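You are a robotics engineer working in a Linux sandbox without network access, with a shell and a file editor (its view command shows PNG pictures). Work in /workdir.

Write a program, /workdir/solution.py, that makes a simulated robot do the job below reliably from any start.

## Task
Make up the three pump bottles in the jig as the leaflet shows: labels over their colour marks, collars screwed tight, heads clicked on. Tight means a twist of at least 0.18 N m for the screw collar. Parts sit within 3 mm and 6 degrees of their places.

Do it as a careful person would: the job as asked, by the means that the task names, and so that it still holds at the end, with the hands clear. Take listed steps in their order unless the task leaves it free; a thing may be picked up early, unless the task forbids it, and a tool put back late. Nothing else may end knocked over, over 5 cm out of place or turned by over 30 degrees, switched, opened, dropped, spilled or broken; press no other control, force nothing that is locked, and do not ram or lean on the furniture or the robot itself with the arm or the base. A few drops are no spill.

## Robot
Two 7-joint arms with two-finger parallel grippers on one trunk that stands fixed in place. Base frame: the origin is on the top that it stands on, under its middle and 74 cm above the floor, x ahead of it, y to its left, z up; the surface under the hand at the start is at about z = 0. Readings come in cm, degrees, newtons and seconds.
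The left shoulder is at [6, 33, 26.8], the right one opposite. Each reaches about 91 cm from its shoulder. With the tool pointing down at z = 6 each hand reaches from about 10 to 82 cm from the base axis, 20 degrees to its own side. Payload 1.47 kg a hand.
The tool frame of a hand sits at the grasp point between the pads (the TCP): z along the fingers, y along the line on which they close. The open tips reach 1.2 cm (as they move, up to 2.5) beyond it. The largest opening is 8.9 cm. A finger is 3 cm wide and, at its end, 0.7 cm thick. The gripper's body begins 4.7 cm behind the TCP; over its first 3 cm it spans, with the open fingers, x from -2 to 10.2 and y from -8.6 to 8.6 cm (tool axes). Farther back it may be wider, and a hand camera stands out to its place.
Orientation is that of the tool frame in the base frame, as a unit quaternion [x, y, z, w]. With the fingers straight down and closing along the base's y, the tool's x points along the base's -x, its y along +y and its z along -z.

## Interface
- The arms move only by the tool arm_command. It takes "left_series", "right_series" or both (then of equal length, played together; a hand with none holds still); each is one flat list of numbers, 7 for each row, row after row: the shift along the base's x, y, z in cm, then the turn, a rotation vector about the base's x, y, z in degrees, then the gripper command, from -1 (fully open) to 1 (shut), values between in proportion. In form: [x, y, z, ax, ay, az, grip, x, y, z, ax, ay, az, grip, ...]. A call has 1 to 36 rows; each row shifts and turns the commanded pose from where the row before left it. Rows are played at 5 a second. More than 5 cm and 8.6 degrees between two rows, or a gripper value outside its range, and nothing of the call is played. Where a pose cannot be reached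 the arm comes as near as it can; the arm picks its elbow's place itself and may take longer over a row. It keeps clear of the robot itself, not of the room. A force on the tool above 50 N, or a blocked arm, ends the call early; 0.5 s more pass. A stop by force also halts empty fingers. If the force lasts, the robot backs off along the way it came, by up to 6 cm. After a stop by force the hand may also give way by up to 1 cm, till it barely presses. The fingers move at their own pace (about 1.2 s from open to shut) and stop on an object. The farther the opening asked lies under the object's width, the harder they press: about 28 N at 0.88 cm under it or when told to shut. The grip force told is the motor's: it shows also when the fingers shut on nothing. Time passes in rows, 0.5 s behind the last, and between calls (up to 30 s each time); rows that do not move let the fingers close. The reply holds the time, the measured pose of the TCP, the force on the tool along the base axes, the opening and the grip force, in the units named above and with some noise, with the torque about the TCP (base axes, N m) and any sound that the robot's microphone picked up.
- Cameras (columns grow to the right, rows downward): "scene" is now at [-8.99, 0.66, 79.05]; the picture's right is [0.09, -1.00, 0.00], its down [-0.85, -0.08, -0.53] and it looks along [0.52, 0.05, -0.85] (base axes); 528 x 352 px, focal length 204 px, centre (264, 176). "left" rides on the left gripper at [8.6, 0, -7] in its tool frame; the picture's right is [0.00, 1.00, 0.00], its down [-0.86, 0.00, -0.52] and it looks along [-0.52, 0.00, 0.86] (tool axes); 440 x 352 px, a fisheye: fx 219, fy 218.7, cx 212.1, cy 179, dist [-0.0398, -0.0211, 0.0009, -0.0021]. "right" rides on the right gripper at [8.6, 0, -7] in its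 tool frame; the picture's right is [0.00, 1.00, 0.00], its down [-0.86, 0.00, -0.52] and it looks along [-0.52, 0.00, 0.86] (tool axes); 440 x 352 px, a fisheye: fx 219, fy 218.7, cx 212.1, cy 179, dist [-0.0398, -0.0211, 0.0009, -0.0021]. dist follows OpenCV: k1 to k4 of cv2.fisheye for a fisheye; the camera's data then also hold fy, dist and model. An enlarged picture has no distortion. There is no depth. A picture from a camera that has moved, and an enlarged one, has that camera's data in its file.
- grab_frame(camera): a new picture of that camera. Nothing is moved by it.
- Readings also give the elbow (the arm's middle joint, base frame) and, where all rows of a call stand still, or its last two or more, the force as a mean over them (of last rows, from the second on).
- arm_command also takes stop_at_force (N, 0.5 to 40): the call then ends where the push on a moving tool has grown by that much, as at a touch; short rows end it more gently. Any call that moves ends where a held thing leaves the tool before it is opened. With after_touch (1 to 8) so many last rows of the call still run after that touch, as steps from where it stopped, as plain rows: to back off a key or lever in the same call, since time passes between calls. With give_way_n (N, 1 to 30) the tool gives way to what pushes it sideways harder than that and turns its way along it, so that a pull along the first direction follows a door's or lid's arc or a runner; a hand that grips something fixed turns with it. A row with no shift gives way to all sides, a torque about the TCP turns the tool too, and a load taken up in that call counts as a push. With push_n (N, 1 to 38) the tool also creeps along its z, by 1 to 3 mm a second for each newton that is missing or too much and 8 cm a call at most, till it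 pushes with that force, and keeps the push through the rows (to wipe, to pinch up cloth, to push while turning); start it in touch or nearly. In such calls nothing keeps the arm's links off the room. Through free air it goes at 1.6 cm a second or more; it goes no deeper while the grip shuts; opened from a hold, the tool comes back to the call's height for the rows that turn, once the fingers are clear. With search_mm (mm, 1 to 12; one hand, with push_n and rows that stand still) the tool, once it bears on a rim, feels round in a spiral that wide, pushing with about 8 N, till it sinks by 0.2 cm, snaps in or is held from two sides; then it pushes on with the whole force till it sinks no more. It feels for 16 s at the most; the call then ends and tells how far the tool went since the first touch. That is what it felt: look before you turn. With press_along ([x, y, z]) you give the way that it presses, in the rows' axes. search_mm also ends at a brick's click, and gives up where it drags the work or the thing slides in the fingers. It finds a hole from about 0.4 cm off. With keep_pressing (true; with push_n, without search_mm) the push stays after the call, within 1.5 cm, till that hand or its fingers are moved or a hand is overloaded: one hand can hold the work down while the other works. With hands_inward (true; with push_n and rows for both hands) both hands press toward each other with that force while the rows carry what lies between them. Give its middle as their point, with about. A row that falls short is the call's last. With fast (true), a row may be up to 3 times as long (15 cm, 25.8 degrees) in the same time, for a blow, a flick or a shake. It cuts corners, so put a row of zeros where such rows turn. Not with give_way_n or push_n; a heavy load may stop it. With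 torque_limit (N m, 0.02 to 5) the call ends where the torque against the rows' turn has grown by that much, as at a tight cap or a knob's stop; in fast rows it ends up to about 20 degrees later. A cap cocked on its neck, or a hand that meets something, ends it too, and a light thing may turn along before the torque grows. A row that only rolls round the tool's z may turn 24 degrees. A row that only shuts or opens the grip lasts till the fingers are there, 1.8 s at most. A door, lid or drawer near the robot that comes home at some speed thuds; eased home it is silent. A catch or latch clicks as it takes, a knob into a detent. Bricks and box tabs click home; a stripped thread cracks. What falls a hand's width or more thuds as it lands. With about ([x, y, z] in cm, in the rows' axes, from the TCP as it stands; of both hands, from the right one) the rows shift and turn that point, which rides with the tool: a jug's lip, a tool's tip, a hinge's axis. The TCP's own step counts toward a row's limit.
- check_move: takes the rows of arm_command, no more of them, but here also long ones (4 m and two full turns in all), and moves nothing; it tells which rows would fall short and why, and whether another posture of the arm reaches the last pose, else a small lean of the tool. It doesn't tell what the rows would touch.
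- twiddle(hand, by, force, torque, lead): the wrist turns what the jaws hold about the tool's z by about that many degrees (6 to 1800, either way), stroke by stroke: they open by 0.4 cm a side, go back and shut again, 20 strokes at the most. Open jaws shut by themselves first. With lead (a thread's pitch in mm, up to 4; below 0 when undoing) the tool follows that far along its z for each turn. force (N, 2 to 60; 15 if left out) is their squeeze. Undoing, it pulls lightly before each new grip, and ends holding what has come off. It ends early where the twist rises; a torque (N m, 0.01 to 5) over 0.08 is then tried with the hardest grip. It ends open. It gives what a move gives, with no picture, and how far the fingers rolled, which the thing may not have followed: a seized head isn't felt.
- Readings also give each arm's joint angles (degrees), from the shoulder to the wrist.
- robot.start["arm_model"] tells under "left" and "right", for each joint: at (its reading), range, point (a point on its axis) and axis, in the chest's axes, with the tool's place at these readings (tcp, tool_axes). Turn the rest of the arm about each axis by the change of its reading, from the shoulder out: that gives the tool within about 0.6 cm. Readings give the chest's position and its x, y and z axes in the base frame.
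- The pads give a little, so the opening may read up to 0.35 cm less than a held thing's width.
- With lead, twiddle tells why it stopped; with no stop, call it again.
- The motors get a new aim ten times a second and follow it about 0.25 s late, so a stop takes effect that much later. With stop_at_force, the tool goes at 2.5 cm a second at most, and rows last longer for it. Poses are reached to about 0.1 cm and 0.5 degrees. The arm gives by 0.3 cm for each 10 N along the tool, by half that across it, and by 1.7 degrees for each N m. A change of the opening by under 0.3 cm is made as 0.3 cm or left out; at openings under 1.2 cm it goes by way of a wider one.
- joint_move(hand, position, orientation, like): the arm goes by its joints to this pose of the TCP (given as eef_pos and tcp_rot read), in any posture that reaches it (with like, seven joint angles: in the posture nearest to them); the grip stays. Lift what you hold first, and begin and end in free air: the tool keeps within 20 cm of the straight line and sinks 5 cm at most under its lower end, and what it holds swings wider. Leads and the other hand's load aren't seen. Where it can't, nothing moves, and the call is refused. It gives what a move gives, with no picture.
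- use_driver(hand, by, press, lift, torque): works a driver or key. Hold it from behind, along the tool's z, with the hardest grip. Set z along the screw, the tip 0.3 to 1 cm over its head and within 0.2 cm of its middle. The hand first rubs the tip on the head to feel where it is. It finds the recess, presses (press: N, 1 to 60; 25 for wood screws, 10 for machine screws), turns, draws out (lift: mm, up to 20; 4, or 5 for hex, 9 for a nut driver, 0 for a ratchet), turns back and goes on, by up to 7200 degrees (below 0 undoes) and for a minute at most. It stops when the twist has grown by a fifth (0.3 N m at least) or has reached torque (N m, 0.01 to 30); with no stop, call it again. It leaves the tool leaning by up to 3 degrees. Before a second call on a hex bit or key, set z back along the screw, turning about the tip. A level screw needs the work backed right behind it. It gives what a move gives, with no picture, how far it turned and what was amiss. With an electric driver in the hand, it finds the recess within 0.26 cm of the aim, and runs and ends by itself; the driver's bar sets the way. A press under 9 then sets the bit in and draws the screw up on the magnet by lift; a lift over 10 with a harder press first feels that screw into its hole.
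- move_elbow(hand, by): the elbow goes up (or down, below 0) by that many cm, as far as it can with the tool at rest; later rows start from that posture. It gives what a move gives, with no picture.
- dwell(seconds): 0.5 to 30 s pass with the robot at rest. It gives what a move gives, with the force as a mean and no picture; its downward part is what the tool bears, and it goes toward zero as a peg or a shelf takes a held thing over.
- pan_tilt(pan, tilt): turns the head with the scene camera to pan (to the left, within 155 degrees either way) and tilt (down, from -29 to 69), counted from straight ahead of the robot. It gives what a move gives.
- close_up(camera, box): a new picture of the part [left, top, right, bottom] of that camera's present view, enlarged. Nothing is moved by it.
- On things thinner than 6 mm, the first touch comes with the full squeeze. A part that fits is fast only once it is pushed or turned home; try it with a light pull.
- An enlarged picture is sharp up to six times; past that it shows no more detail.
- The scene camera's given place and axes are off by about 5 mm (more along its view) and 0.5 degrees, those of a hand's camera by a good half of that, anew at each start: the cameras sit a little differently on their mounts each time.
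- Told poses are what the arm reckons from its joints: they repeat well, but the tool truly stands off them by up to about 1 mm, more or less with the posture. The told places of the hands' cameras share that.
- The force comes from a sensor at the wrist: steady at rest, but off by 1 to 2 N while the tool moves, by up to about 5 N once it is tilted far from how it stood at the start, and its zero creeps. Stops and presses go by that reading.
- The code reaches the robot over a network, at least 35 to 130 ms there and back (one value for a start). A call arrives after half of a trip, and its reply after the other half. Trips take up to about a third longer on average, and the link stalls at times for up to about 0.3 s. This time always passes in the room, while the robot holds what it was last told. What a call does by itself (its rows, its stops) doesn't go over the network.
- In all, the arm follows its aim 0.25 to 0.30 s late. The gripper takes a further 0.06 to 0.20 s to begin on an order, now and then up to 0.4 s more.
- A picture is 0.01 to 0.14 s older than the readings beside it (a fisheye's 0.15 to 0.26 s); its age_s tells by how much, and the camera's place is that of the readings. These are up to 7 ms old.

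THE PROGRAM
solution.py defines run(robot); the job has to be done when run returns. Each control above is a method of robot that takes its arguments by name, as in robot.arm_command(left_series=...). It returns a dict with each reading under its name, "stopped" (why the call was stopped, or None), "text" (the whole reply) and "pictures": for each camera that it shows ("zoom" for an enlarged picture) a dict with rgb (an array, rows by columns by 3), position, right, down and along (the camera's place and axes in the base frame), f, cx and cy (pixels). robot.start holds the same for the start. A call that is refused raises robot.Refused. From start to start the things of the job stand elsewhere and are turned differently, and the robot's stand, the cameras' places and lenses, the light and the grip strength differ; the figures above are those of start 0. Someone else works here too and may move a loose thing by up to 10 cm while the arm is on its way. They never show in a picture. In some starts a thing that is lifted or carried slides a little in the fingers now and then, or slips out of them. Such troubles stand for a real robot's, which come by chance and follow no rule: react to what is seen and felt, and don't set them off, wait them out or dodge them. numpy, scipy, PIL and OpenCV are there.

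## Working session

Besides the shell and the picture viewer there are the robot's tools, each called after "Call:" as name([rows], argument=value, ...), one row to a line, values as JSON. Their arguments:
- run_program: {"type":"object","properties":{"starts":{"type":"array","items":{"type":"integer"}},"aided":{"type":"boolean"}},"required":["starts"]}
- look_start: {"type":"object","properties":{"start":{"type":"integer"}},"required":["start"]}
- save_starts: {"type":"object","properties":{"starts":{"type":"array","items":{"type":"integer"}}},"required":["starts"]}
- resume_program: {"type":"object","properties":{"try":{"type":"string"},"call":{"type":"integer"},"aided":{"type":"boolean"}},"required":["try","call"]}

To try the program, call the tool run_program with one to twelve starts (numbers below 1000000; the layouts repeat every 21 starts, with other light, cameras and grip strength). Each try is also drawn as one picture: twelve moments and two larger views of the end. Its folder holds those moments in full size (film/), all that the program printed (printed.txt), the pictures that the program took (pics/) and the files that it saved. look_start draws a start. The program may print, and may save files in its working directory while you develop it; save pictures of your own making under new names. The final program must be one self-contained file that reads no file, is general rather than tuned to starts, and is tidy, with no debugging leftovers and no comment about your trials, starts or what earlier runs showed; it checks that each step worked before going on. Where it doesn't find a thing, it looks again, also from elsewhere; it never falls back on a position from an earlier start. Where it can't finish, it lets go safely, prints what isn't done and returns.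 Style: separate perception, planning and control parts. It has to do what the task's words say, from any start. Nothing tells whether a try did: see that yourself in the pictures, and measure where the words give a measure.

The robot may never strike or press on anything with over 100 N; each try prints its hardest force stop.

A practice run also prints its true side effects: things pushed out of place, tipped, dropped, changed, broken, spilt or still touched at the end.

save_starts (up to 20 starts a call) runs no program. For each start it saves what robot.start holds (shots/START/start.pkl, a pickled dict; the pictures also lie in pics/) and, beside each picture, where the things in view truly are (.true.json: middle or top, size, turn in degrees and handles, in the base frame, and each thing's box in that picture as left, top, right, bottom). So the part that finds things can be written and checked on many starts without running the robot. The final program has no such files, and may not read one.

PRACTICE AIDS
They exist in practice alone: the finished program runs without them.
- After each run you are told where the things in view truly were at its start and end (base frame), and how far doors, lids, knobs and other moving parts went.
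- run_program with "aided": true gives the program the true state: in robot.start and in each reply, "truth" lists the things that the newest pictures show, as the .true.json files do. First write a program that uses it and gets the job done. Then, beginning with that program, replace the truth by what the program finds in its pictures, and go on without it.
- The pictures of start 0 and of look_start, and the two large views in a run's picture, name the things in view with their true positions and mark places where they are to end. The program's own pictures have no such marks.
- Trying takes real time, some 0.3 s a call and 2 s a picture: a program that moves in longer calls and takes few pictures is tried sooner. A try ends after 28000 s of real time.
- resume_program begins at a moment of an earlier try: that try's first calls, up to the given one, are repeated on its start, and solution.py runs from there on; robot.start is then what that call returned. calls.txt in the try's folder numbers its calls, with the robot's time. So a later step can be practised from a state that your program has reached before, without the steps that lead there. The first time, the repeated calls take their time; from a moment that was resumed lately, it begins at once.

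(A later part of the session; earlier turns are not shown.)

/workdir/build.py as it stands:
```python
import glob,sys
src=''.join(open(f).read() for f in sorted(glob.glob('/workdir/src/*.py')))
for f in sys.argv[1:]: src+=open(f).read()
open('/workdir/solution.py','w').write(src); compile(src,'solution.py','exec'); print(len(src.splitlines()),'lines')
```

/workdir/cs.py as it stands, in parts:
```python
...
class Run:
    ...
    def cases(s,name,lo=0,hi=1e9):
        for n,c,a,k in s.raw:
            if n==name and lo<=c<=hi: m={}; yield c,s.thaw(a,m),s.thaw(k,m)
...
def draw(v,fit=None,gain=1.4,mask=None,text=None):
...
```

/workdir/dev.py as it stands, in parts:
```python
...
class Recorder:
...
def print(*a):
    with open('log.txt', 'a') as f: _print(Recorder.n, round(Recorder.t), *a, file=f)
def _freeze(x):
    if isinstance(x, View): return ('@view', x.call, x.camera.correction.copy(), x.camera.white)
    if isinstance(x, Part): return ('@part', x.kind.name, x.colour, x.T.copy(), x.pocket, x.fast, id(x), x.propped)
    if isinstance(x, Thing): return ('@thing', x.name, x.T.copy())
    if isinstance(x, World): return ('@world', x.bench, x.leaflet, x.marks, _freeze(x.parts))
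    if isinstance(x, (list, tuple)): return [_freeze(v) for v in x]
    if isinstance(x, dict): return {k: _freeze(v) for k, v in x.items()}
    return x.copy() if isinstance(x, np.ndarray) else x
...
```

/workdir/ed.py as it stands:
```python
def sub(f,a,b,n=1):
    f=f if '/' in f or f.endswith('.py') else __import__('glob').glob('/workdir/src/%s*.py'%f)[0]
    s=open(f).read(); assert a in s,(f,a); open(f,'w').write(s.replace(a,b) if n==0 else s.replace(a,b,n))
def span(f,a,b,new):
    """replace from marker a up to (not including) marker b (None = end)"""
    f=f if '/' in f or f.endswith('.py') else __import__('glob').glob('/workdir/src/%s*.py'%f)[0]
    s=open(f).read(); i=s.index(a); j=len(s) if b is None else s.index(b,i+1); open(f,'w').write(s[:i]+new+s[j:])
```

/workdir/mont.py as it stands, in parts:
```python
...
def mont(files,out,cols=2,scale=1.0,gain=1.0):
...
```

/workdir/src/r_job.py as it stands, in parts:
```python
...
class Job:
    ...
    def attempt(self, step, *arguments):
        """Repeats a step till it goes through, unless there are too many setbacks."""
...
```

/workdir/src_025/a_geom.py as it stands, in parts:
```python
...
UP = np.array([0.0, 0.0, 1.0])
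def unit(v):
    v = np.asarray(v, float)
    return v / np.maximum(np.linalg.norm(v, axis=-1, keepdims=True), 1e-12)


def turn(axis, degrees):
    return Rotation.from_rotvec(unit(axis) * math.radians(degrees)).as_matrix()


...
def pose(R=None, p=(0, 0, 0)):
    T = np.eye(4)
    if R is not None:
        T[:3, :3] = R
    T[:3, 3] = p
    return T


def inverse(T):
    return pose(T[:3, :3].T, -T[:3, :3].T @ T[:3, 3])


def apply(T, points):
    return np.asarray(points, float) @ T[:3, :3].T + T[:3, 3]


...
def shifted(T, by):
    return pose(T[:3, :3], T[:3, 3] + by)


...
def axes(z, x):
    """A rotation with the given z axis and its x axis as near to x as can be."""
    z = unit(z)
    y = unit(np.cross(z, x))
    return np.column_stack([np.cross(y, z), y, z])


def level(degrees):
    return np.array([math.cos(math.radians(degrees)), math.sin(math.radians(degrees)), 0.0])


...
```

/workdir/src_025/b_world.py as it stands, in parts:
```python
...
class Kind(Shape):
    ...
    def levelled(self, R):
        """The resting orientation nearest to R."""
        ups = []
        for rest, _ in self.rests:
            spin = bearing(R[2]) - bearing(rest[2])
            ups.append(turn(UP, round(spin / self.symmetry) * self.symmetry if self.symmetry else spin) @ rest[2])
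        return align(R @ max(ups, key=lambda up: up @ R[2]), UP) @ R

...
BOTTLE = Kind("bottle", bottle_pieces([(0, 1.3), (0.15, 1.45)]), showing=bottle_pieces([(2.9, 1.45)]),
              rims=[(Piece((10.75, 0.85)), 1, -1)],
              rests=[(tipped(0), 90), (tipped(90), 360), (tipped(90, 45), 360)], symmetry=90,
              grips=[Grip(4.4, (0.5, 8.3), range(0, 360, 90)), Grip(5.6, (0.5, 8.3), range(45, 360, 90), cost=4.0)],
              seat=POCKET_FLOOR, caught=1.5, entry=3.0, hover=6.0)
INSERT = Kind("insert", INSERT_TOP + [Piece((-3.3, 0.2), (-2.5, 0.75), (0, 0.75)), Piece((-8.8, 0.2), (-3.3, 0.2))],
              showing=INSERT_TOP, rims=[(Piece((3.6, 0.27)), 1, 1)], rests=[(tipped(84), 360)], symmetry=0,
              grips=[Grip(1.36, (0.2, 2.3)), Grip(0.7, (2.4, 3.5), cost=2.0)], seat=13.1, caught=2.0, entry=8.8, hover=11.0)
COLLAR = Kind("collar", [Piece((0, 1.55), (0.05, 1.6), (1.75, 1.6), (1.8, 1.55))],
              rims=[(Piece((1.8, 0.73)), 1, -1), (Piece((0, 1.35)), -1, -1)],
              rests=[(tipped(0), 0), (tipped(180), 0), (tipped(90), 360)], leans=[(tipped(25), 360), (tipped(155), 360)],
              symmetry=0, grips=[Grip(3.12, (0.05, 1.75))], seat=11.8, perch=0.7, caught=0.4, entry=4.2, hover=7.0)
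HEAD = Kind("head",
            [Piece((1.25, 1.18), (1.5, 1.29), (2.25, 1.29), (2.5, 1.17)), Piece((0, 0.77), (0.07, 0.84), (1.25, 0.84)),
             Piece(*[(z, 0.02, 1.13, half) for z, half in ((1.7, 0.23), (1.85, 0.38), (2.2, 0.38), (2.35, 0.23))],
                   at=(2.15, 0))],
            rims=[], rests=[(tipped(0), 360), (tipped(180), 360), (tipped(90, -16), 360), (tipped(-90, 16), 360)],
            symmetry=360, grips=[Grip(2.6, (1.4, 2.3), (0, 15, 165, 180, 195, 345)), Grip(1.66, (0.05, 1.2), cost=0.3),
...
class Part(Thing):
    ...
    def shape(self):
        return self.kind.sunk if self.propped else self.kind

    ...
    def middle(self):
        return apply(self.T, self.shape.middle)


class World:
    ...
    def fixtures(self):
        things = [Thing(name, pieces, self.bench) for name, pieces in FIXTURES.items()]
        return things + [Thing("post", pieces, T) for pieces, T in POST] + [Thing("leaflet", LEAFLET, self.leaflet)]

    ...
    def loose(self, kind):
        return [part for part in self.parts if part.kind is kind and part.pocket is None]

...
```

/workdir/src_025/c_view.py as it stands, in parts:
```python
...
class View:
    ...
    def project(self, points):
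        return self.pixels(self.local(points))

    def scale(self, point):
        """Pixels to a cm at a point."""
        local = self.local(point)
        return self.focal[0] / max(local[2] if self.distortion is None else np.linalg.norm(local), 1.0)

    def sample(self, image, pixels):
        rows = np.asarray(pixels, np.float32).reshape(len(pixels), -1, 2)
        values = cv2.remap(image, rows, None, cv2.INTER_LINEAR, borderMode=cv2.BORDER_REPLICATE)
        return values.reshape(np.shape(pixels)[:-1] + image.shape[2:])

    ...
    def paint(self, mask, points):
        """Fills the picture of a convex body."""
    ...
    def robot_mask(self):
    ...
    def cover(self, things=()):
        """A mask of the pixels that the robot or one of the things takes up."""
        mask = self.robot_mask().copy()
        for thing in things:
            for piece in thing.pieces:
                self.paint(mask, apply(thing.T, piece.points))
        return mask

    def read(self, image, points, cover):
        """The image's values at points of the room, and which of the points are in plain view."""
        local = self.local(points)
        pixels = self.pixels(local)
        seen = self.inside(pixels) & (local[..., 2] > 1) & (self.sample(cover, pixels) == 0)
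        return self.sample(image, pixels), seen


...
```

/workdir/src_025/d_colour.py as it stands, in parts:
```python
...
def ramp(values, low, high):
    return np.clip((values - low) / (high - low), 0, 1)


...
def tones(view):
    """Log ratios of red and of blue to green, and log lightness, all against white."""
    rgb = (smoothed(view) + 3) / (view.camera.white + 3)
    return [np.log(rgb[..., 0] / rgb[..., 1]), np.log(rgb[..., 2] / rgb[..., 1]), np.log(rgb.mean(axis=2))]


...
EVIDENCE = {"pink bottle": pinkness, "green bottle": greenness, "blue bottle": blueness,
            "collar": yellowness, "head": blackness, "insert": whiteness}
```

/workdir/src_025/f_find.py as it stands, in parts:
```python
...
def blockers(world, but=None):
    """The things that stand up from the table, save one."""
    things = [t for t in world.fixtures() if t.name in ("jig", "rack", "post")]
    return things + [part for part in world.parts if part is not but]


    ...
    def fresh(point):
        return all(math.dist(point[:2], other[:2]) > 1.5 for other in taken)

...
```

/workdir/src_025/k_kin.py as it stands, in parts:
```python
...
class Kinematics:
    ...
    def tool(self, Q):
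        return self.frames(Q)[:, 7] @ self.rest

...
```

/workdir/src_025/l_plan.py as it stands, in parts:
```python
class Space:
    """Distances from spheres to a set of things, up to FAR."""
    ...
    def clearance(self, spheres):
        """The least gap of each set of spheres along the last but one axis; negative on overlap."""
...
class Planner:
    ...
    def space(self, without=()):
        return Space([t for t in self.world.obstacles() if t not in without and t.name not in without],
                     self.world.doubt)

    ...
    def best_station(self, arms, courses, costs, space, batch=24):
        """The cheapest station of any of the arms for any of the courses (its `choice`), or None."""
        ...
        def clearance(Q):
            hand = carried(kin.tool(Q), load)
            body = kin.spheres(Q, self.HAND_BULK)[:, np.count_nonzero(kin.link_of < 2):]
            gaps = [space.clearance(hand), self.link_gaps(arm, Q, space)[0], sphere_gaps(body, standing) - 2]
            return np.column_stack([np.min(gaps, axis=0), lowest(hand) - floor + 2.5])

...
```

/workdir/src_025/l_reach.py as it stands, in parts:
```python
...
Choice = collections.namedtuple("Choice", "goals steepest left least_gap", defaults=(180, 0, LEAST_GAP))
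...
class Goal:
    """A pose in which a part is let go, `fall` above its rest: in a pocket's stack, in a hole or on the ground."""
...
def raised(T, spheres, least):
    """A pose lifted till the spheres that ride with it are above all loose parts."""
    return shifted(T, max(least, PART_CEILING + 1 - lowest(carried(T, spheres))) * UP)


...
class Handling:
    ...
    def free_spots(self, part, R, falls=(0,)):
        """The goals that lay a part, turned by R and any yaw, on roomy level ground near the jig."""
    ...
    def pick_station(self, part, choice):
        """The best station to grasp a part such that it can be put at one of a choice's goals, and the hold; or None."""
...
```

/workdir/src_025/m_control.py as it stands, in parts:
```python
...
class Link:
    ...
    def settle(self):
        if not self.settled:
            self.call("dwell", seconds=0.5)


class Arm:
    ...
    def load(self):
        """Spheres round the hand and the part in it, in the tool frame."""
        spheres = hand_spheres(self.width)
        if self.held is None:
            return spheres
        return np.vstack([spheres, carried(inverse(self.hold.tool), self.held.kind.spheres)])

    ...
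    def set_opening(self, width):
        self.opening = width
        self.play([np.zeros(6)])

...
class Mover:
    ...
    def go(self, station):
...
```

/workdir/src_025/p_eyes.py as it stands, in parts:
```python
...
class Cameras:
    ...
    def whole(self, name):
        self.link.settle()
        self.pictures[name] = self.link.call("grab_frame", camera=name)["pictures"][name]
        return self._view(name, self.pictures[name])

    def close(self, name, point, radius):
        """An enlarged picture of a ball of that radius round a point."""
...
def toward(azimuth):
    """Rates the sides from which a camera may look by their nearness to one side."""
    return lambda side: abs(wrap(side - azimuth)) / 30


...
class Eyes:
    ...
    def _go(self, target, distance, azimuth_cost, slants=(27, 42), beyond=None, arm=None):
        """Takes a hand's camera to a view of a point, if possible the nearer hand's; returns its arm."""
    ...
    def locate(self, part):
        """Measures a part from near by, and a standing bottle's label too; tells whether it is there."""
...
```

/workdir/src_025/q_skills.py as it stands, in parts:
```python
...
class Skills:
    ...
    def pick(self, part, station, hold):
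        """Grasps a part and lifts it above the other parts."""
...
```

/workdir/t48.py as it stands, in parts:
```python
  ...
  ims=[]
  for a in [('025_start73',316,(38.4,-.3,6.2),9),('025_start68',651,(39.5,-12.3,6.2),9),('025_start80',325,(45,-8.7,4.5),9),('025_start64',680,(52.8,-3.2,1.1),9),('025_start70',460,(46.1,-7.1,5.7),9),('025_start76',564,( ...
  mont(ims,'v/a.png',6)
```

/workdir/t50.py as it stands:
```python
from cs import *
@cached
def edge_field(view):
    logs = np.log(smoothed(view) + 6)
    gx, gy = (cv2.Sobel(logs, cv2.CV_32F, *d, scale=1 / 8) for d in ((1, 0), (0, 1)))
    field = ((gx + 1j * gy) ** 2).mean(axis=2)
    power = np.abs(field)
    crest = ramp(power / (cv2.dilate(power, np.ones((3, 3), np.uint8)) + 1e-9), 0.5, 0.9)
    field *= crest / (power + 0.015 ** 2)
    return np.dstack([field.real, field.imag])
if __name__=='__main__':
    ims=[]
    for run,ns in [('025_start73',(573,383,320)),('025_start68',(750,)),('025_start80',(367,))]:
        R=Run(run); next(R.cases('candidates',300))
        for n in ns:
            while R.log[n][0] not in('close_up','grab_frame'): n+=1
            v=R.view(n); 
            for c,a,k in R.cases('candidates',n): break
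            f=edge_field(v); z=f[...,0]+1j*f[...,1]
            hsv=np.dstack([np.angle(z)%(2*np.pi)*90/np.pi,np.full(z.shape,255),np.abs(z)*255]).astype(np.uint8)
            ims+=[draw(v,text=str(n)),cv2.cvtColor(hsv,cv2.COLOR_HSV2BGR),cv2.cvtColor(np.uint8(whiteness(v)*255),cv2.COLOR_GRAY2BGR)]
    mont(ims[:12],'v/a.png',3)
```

View /workdir/v/a.png

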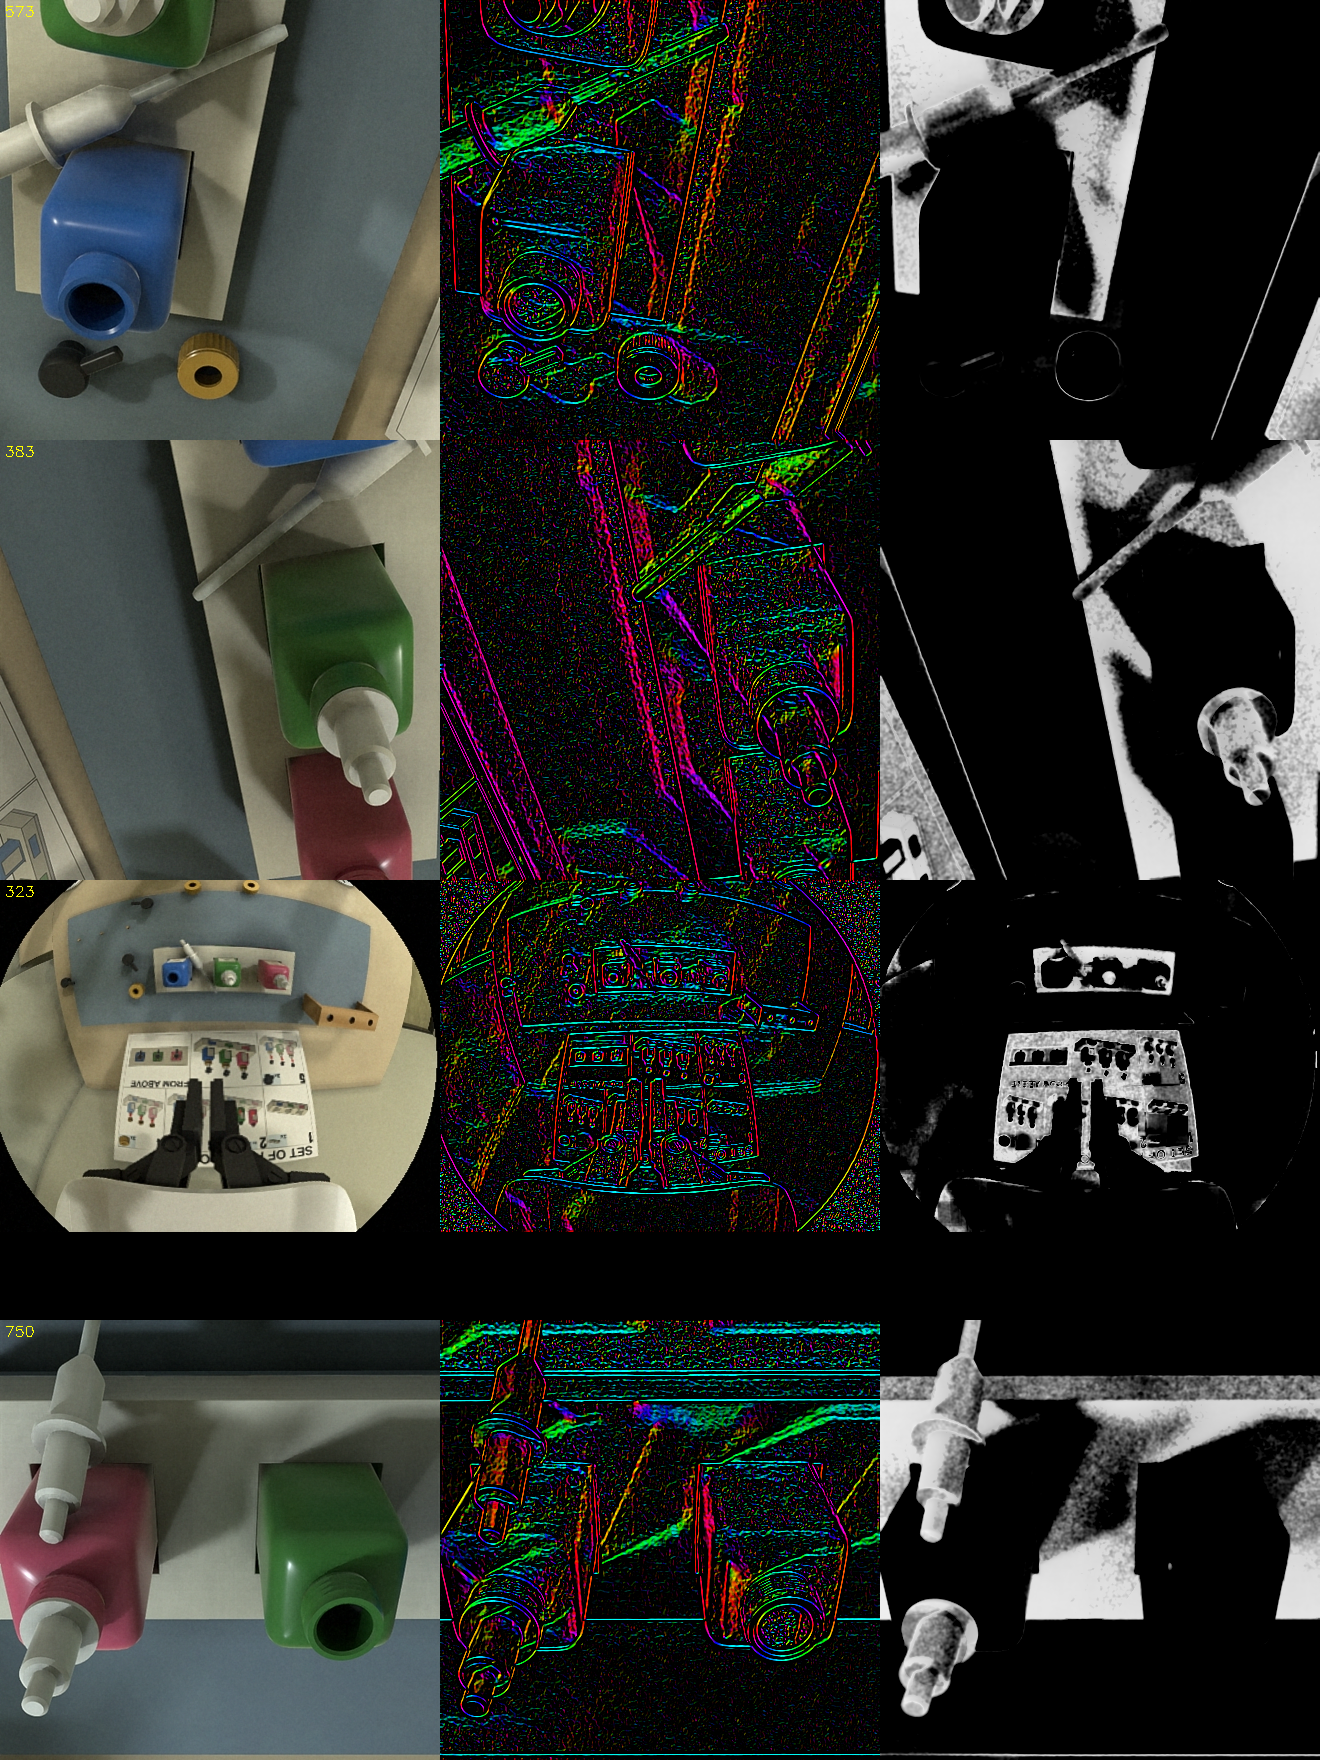

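```bash
cd /workdir; cat > t51.py <<'E'
from t50 import *
@cached
def paleness(view):
    red, blue, light = tones(view)
    return ramp(np.hypot(red, blue - 0.01), 0.3, 0.16) * ramp(light, -1.5, -0.9)

def in_sight(eye, points, things):
    clear = np.ones(points.shape[:-1], bool)
    for thing in things:
        start, ends = apply(inverse(thing.T), eye), apply(inverse(thing.T), points)
        for piece in thing.pieces:
            half = piece.half - (0.2 * piece.corner, 0.2 * piece.corner, 0)
            near, far = np.sort([(piece.centre + side * half - start) / (ends - start) for side in (-1, 1)], axis=0)
            clear &= near.max(axis=-1) > np.minimum(far.min(axis=-1), 1)
    return clear
PROFILE={INSERT:np.array([(-8.3,.2),(-7.2,.2),(-6.1,.2),(-5,.2),(-3.9,.2),(-2.2,.75),(-1.4,.75),(-.6,.75),(.6,.68),(1.3,.68),(2,.68),(2.7,.35),(3.3,.35)]),
 BOTTLE:np.array([(z,2.45) for z in np.linspace(.7,8,7)]+[(9.6,1.22),(10.3,1.22)])}
class Hunt:
    STEP=0.6
    def __init__(self, world, part, centre, views, half=(13,15), colour=None):
        self.kind, self.views, self.colour = part.kind, views, colour
        self.rng=np.random.default_rng(0)
        self.low=np.array([centre[0]-half[0],centre[1]-half[1],0.]); self.high=np.array([centre[0]+half[0],centre[1]+half[1],15.])
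        cells=np.stack(np.meshgrid(*[np.arange(a,b,self.STEP)+self.STEP/2 for a,b in zip(self.low,self.high)],indexing='ij'),-1)
        things=blockers(world,part)+[t for t in world.fixtures() if t.name=='leaflet']
        self.seen=[v.read(v.robot_mask(),cells,v.robot_mask())[1]&in_sight(v.eye,cells,things) for v in views]
        self.room=Space(world.fixtures()+world.parts).clearance(np.concatenate([cells,np.zeros_like(cells[...,:1])],-1)[...,None,:])
        self.along,self.radii=(PROFILE[self.kind]-(self.kind.middle[2],0)).T
        self.centre=centre
    def cells(self,points):
        k=((points-self.low)/self.STEP).astype(int)
        return tuple(np.moveaxis(np.clip(k,0,np.array(self.room.shape)-1),-1,0))
    def points(self,rods): return rods[:,None,:3]+self.along[:,None]*rods[:,None,3:]
    def maps(self,blur):
        out=[]
        for v in self.views:
            s=max(blur*v.scale(self.centre),.8)
            out.append((np.clip(cv2.GaussianBlur(edge_field(v),(0,0),s)*s*1.3,-1,1),cv2.GaussianBlur(self.colour(v),(0,0),s/2)))
        return out
    def score(self,rods,maps):
        points=self.points(rods); cells=self.cells(points); total=0; weight=0.15*len(self.views)*len(self.along)
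        for view,seen,(field,colour) in zip(self.views,self.seen,maps):
            side=unit(np.cross(rods[:,3:],rods[:,:3]-view.eye))[:,None]*self.radii[:,None]
            a,b=view.project(points+side),view.project(points-side)
            way=(a+b)[:,-1]-(a+b)[:,0]; way=(way[:,1]-1j*way[:,0])**2; way=way/(np.abs(way)+1e-9)
            way=np.column_stack([way.real,way.imag])[:,None]
            ea,eb=((view.sample(field,p)*way).sum(-1) for p in(a,b))
            e=(ea+eb)/4+np.minimum(ea,eb)/2
            w=seen[cells]
            total=total+(w*np.maximum(e,-.1)*view.sample(colour,(a+b)/2)).sum(1); weight=weight+w.sum(1)
        gaps=(self.room[cells]-self.radii).min(1)
        return total/weight-.2*np.maximum(0,-gaps-.6)-.1*np.maximum(0,gaps-1)
    def run(self,N=400000):
        rng=self.rng
        rods=np.hstack([rng.uniform(self.low,self.high-(0,0,4),(N,3)),unit(rng.normal(size=(N,3))*(1,1,.5))])
        gaps=(self.room[self.cells(self.points(rods))]-self.radii).min(1); rods=rods[(gaps>-.8)&(gaps<1.2)]
        for blur,count,rounds in((.5,3000,8),(.3,600,20),(.15,150,30),(.07,60,30)):
            maps=self.maps(blur)
            scores=np.concatenate([self.score(r,maps) for r in np.array_split(rods,len(rods)//20000+1)])
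            keep=np.argsort(-scores)[:count]; rods,scores=rods[keep],scores[keep]
            for k in range(rounds):
                t=rods+rng.normal(size=rods.shape)*blur*np.array([.8,.8,.8,.2,.2,.2])*rng.uniform(.3,1.5,(len(rods),1))
                t[:,:3]+=t[:,3:]*rng.normal(size=(len(t),1))*rng.choice([0,.4,2],(len(t),1))
                t[:,3:]=unit(t[:,3:])*rng.choice([1,1,1,1,-1],(len(t),1))
                s=self.score(t,maps); b=s>scores; rods[b],scores[b]=t[b],s[b]
        out=[]
        for k in np.argsort(-scores):
            if all(np.linalg.norm((rods[k]-r)*(1,1,1,4,4,4))>1.5 for _,r in out): out.append((scores[k],rods[k]))
        return out[:5]
def rodT(kind,r):
    R=axes(r[3:],UP+.01); return pose(R,r[:3]-R@kind.middle)
def outline(v,kind,T,im,col=(255,0,255)):
    m=np.zeros(im.shape[:2],np.uint8)
    for p in kind.pieces: v.paint(m,apply(T,p.points))
    im[cv2.morphologyEx(m,cv2.MORPH_GRADIENT,np.ones((2,2),np.uint8))>0]=col; return im
CASES=[('025_start73',316,(38.4,-.3,6.2),INSERT),('025_start68',651,(39.5,-12.3,6.2),INSERT),('025_start80',325,(45,-8.7,4.5),INSERT),('025_start70',460,(46.1,-7.1,5.7),BOTTLE)]
if __name__=='__main__':
  ims=[]
  for run,call,X,kind in CASES:
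    R=Run(run); X=np.array(X)
    c,(W,wanted,views,_),k=next(x for x in R.cases('candidates',call) if x[1][1].kind is kind)
    t0=time.process_time()
    h=Hunt(W,wanted,W.bench[:3,3]+(2,0,3),views[:3],(13,19),paleness if kind is INSERT else EVIDENCE[wanted.name]); t1=time.process_time(); out=h.run()
    print(run,c,len(views),X,'%.0f %.0f s'%(t1-t0,time.process_time()-t1))
    for s,r in out: print('   %.2f'%s,r)
    for v in views[:3]:
        im=outline(v,kind,rodT(kind,out[0][1]),draw(v)); px=v.project(X).astype(int); im=cv2.copyMakeBorder(im,60,60,60,60,0)[px[1]:px[1]+120,px[0]:px[0]+120]; ims.append(cv2.resize(im,(300,300)))
  mont(ims,'v/a.png',6)
E
python3 t51.py
```

```text
025_start73 332 3 [38.4 -0.3  6.2] 2 3 s
   0.26 [ 52.2  -14.57   0.93   0.04  -0.99   0.1 ]
   0.25 [52.91 21.72  0.21  0.11 -0.99 -0.01]
   0.25 [ 52.2  -20.27   0.79   0.06  -1.     0.03]
   0.25 [ 52.63 -21.44   1.1   -0.1   -0.93   0.37]
   0.23 [55.85  6.33  1.28 -0.25 -0.89  0.39]
025_start68 661 3 [ 39.5 -12.3   6.2] 2 2 s
   0.25 [ 50.35 -19.06   2.58  -0.02  -0.98  -0.17]
   0.25 [ 50.36 -16.8    0.75   0.14  -0.14  -0.98]
   0.25 [ 50.53 -19.58   1.38  -0.17  -0.46   0.87]
   0.25 [ 50.65 -19.85   0.85  -0.04  -1.    -0.01]
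   0.24 [ 50.57 -19.59   0.97  -0.11  -0.86   0.49]
025_start80 341 3 [45.  -8.7  4.5] 1 3 s
   0.27 [54.84 -4.71  2.35 -0.03 -0.99 -0.15]
   0.27 [54.7  -3.79  3.41  0.02 -0.89 -0.46]
   0.26 [55.2  -3.28  1.95 -0.17 -0.94  0.31]
   0.25 [ 51.86 -21.06   1.46   0.01  -0.98   0.17]
   0.25 [ 52.01 -24.56   0.78   0.03  -1.     0.06]
025_start70 471 3 [46.1 -7.1  5.7] 2 2 s
   0.16 [46.83 -6.7   5.72 -0.09  0.77 -0.63]
   0.16 [47.25 -5.6   4.23 -0.12  0.78 -0.61]
   0.16 [ 46.78 -10.92   8.62  -0.18   0.81  -0.56]
   0.16 [ 45.68 -10.41   8.24   0.33   0.59  -0.74]
   0.15 [44.55 -9.51  9.05  0.57  0.21 -0.8 ]
```

View /workdir/v/a.png

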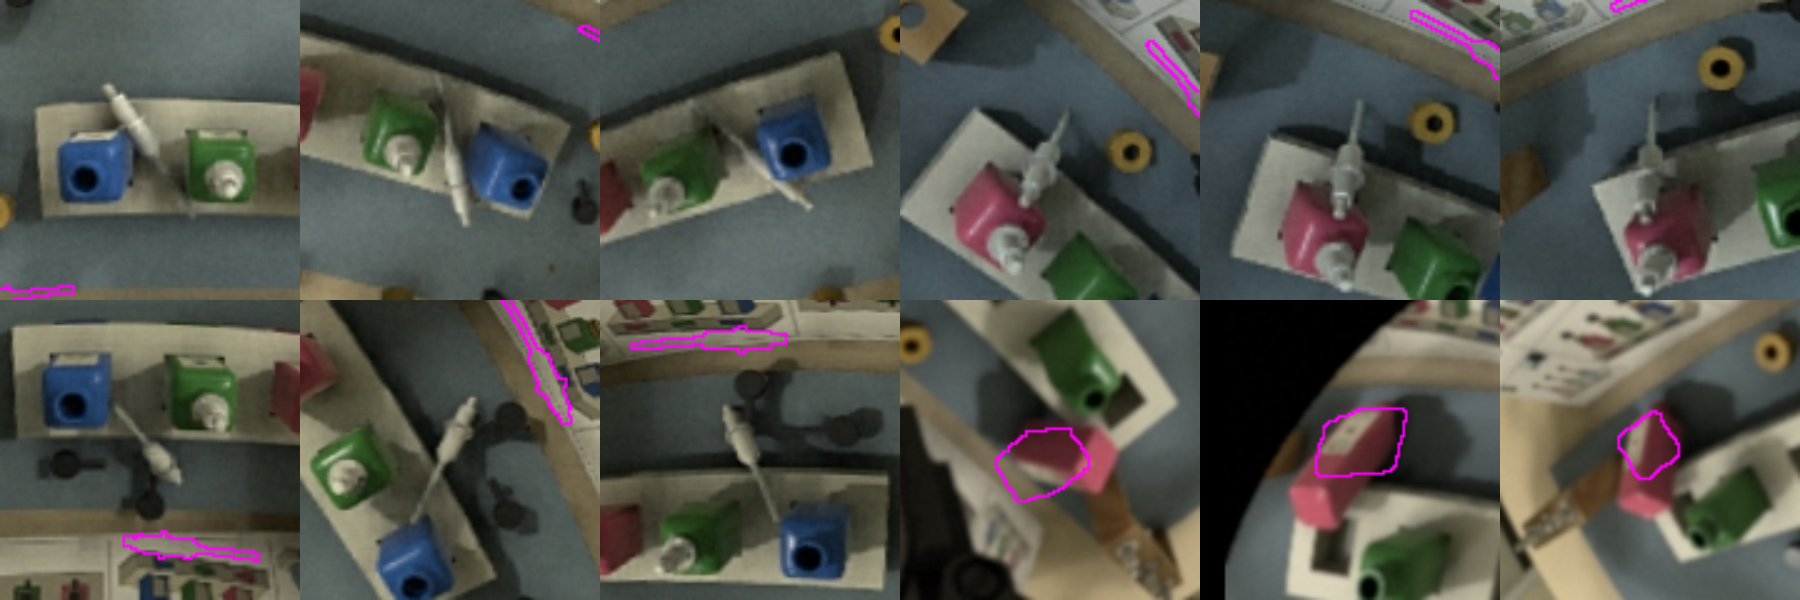

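```bash
cd /workdir; python3 - <<'E'
from ed import *
sub('t51.py',"        self.centre=centre\n","""        self.centre=centre
        self.fresh=[]
        for v in views:
            known=v.cover([t for t in things if t.name=='leaflet'])
            for t in [t for t in world.fixtures() if t.name in('jig','rack','board')]+world.parts:
                for piece in t.pieces:
                    for pts in(piece.points,piece.points[piece.points[:,2]>piece.points[:,2].max()-.01]):
                        m=np.zeros_like(known); v.paint(m,apply(t.T,pts)); known|=cv2.morphologyEx(m,cv2.MORPH_GRADIENT,np.ones((3,3),np.uint8))
            k=max(1,int(.15*v.scale(centre)))*2+1
            self.fresh.append(1-cv2.dilate(known,np.ones((k,k),np.uint8))[...,None])
""")
sub('t51.py',"for v in self.views:\n            s=max","for v,fresh in zip(self.views,self.fresh):\n            s=max")
sub('t51.py',"cv2.GaussianBlur(edge_field(v),","cv2.GaussianBlur(edge_field(v)*fresh,")
E
python3 t51.py
```

```text
025_start73 332 3 [38.4 -0.3  6.2] 2 3 s
   0.19 [53.88  5.21  0.8  -0.09 -0.99  0.09]
   0.18 [53.98  7.45  0.47 -0.1  -0.99  0.12]
   0.18 [53.77 10.66  0.77 -0.12 -0.97  0.19]
   0.18 [54.04  3.01  0.62 -0.14  0.98  0.11]
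   0.18 [53.73 13.37  0.76 -0.1  -0.99  0.13]
025_start68 661 3 [ 39.5 -12.3   6.2] 2 3 s
   0.11 [ 39.57 -11.91   6.84  -0.48   0.11   0.87]
   0.11 [ 48.27 -11.92  -0.29   0.1    0.14  -0.99]
   0.11 [ 48.45 -11.17  -2.31   0.12   0.14  -0.98]
   0.10 [ 48.42 -11.54  -1.08  -0.09  -0.28   0.95]
   0.10 [ 48.29 -11.46   0.42  -0.1   -0.18   0.98]
025_start80 341 3 [45.  -8.7  4.5] 2 3 s
   0.19 [44.53 -8.59  5.27  0.67  0.43 -0.6 ]
   0.18 [39.77 14.03  5.36 -0.57  0.26 -0.78]
   0.17 [39.23 13.32  5.36  0.51 -0.3   0.81]
   0.16 [35.37 14.45  1.58  0.88  0.47  0.06]
   0.16 [40.12 13.02  6.66 -0.58  0.23 -0.78]
025_start70 471 3 [46.1 -7.1  5.7] 2 2 s
   0.18 [ 45.39 -11.25   9.12   0.32   0.6   -0.74]
   0.16 [47.44 -6.63  5.   -0.11  0.78 -0.61]
   0.14 [ 47.47 -10.2    7.21  -0.15   0.79  -0.6 ]
   0.13 [46.8  -8.97  6.72 -0.25  0.82 -0.51]
   0.12 [44.28 -7.91  8.36  0.69 -0.11 -0.72]
```

View /workdir/v/a.png

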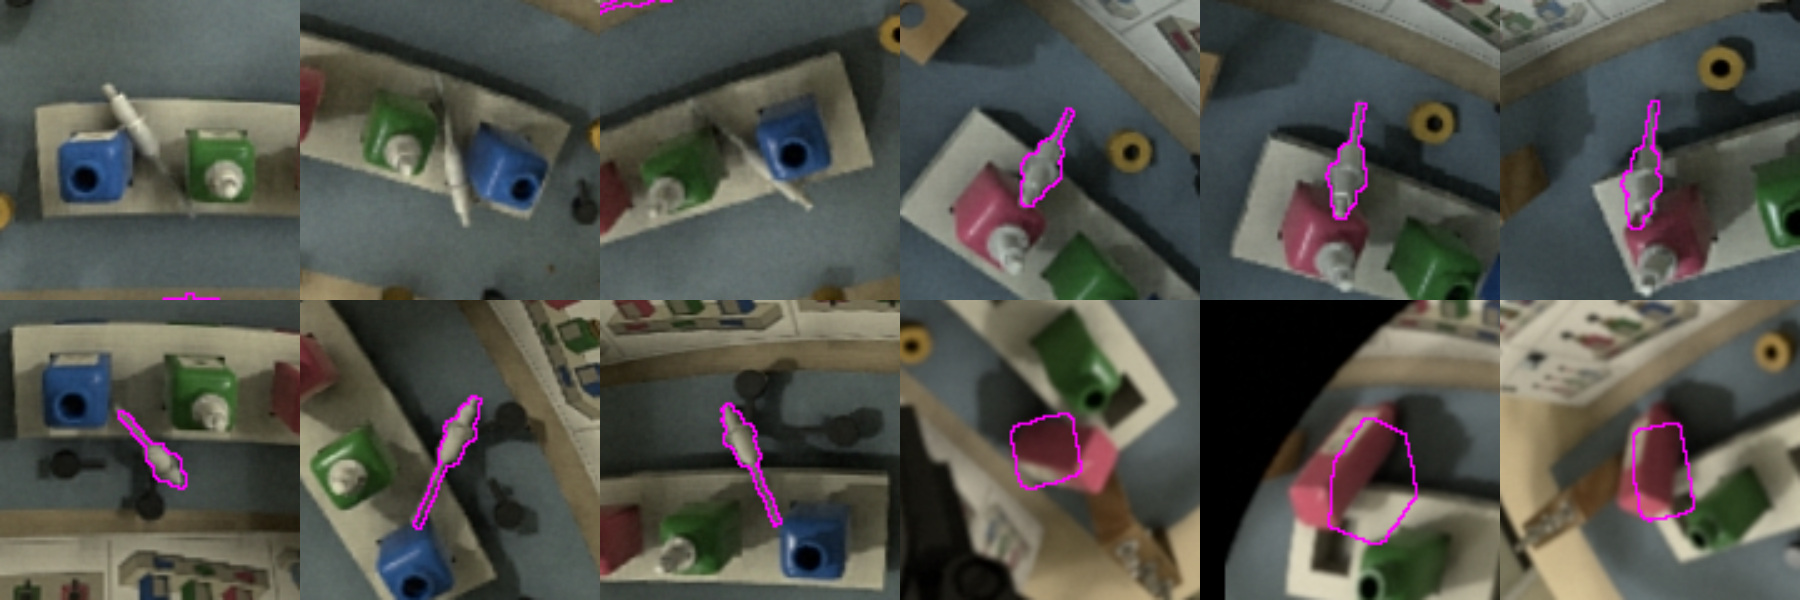

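```bash
cd /workdir; cat > data.py <<'E'

def _collect(job):
    s = job; W, eyes, H = s.world, s.eyes, s.handling
    rng = np.random.default_rng(int(abs(s.link.robot.start['left_eef_pos'][0] * 1e4 + s.link.robot.start['right_eef_pos'][1] * 100)))
    for arm in s.arms: s.attempt(eyes.calibrate, arm)
    s.attempt(eyes.read_marks); s.attempt(eyes.survey)
    nb = 3 if rng.random() < .6 else int(rng.integers(0, 2))
    while sum(p.pocket is not None for p in W.parts) < nb: s.attempt(s.advance)
    def drop(kind):
        part = W.loose(kind)[0]
        if not eyes.locate(part): return
        ch = Choice(H.free_spots(part, kind.levelled(part.T[:3, :3]))) if kind is not INSERT else Choice([Goal(part.T, 0, 0, propped=True)], 35)
        f = H.pick_station(part, ch)
        if not f: return
        s.skills.pick(part, *f); arm = f[0].arm
        for _ in range(8):
            X = apply(W.bench, (rng.uniform(-5.5, 6.5), rng.uniform(-13, 14), 0)); cs = []; up = rng.uniform(1.5, 5) + 3 * (kind is not BOTTLE) * any(p.kind is INSERT and p.pocket is not None for p in W.parts)
            for yaw in range(0, 360, 30):
                T = pose(turn(UP, yaw) @ turn(level(rng.uniform(0, 360)), rng.uniform(0, 8)) @ arm.tool[:3, :3], np.zeros(3))
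                T = shifted(T, X - apply(T @ inverse(arm.hold.tool), kind.middle)); cs.append([shifted(raised(T, arm.load(), 0), up * UP)])
            st = H.planner.best_station([arm], cs, rng.random(len(cs)), H.planner.space())
            if st:
                s.mover.go(st); break
        s.link.settle(); P = arm.held_pose; arm.set_opening(arm.hold.width + 1.2); arm.held = None; s.link.call('dwell', seconds=1.5)
        print('DROP', part.name, P[:3, 3]); views = []
        target = apply(W.bench, (1, 0, 4))
        for side in (180, 90, 0, -90, 135):
            a = eyes._go(target, 36, toward(side), (27, 42) if side != 135 else (5, 15))
            views += [eyes.cameras.whole(a.name), eyes.cameras.close(a.name, target, 17)]
            key = {'bottle': 'refill', 'head': 'pump head'}.get(kind.name, kind.name)
            c = [np.array(t['centre']) for t in s.link.readings.get('truth') or [] if key in t['name'] and all(math.dist(t['centre'], o) > .5 for o in seen) and all(math.dist(t['centre'], apply(p.T, p.kind.middle)) > 2 for p in W.parts if p.kind is kind)]
            if c:
                last = min(c, key=lambda x: math.dist(x[:2], X[:2])); views.append(eyes.cameras.close(a.name, last, kind.size + 1.5))
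        try: seen.append(last); print('LANDED', part.name, last)
        except NameError: pass
        with open('cases.pkl', 'ab') as o: _pickle.dump(('drop', Recorder.n, _freeze([W, part, views, seen[-1] if seen else None]), {}), o)
    seen = []
    for kind in [INSERT] * 3 + [COLLAR, HEAD] if nb == 3 else [BOTTLE] * (3 - nb) + [INSERT]:
        try: drop(kind)
        except Setback as e:
            print('Setback', e)
            for arm in s.arms:
                if arm.held: arm.set_opening(arm.hold.width + 1.2); arm.held = None
def _run(robot): _collect(Job(robot))
E
python3 build.py dev.py data.py
```

```text
2611 lines
```

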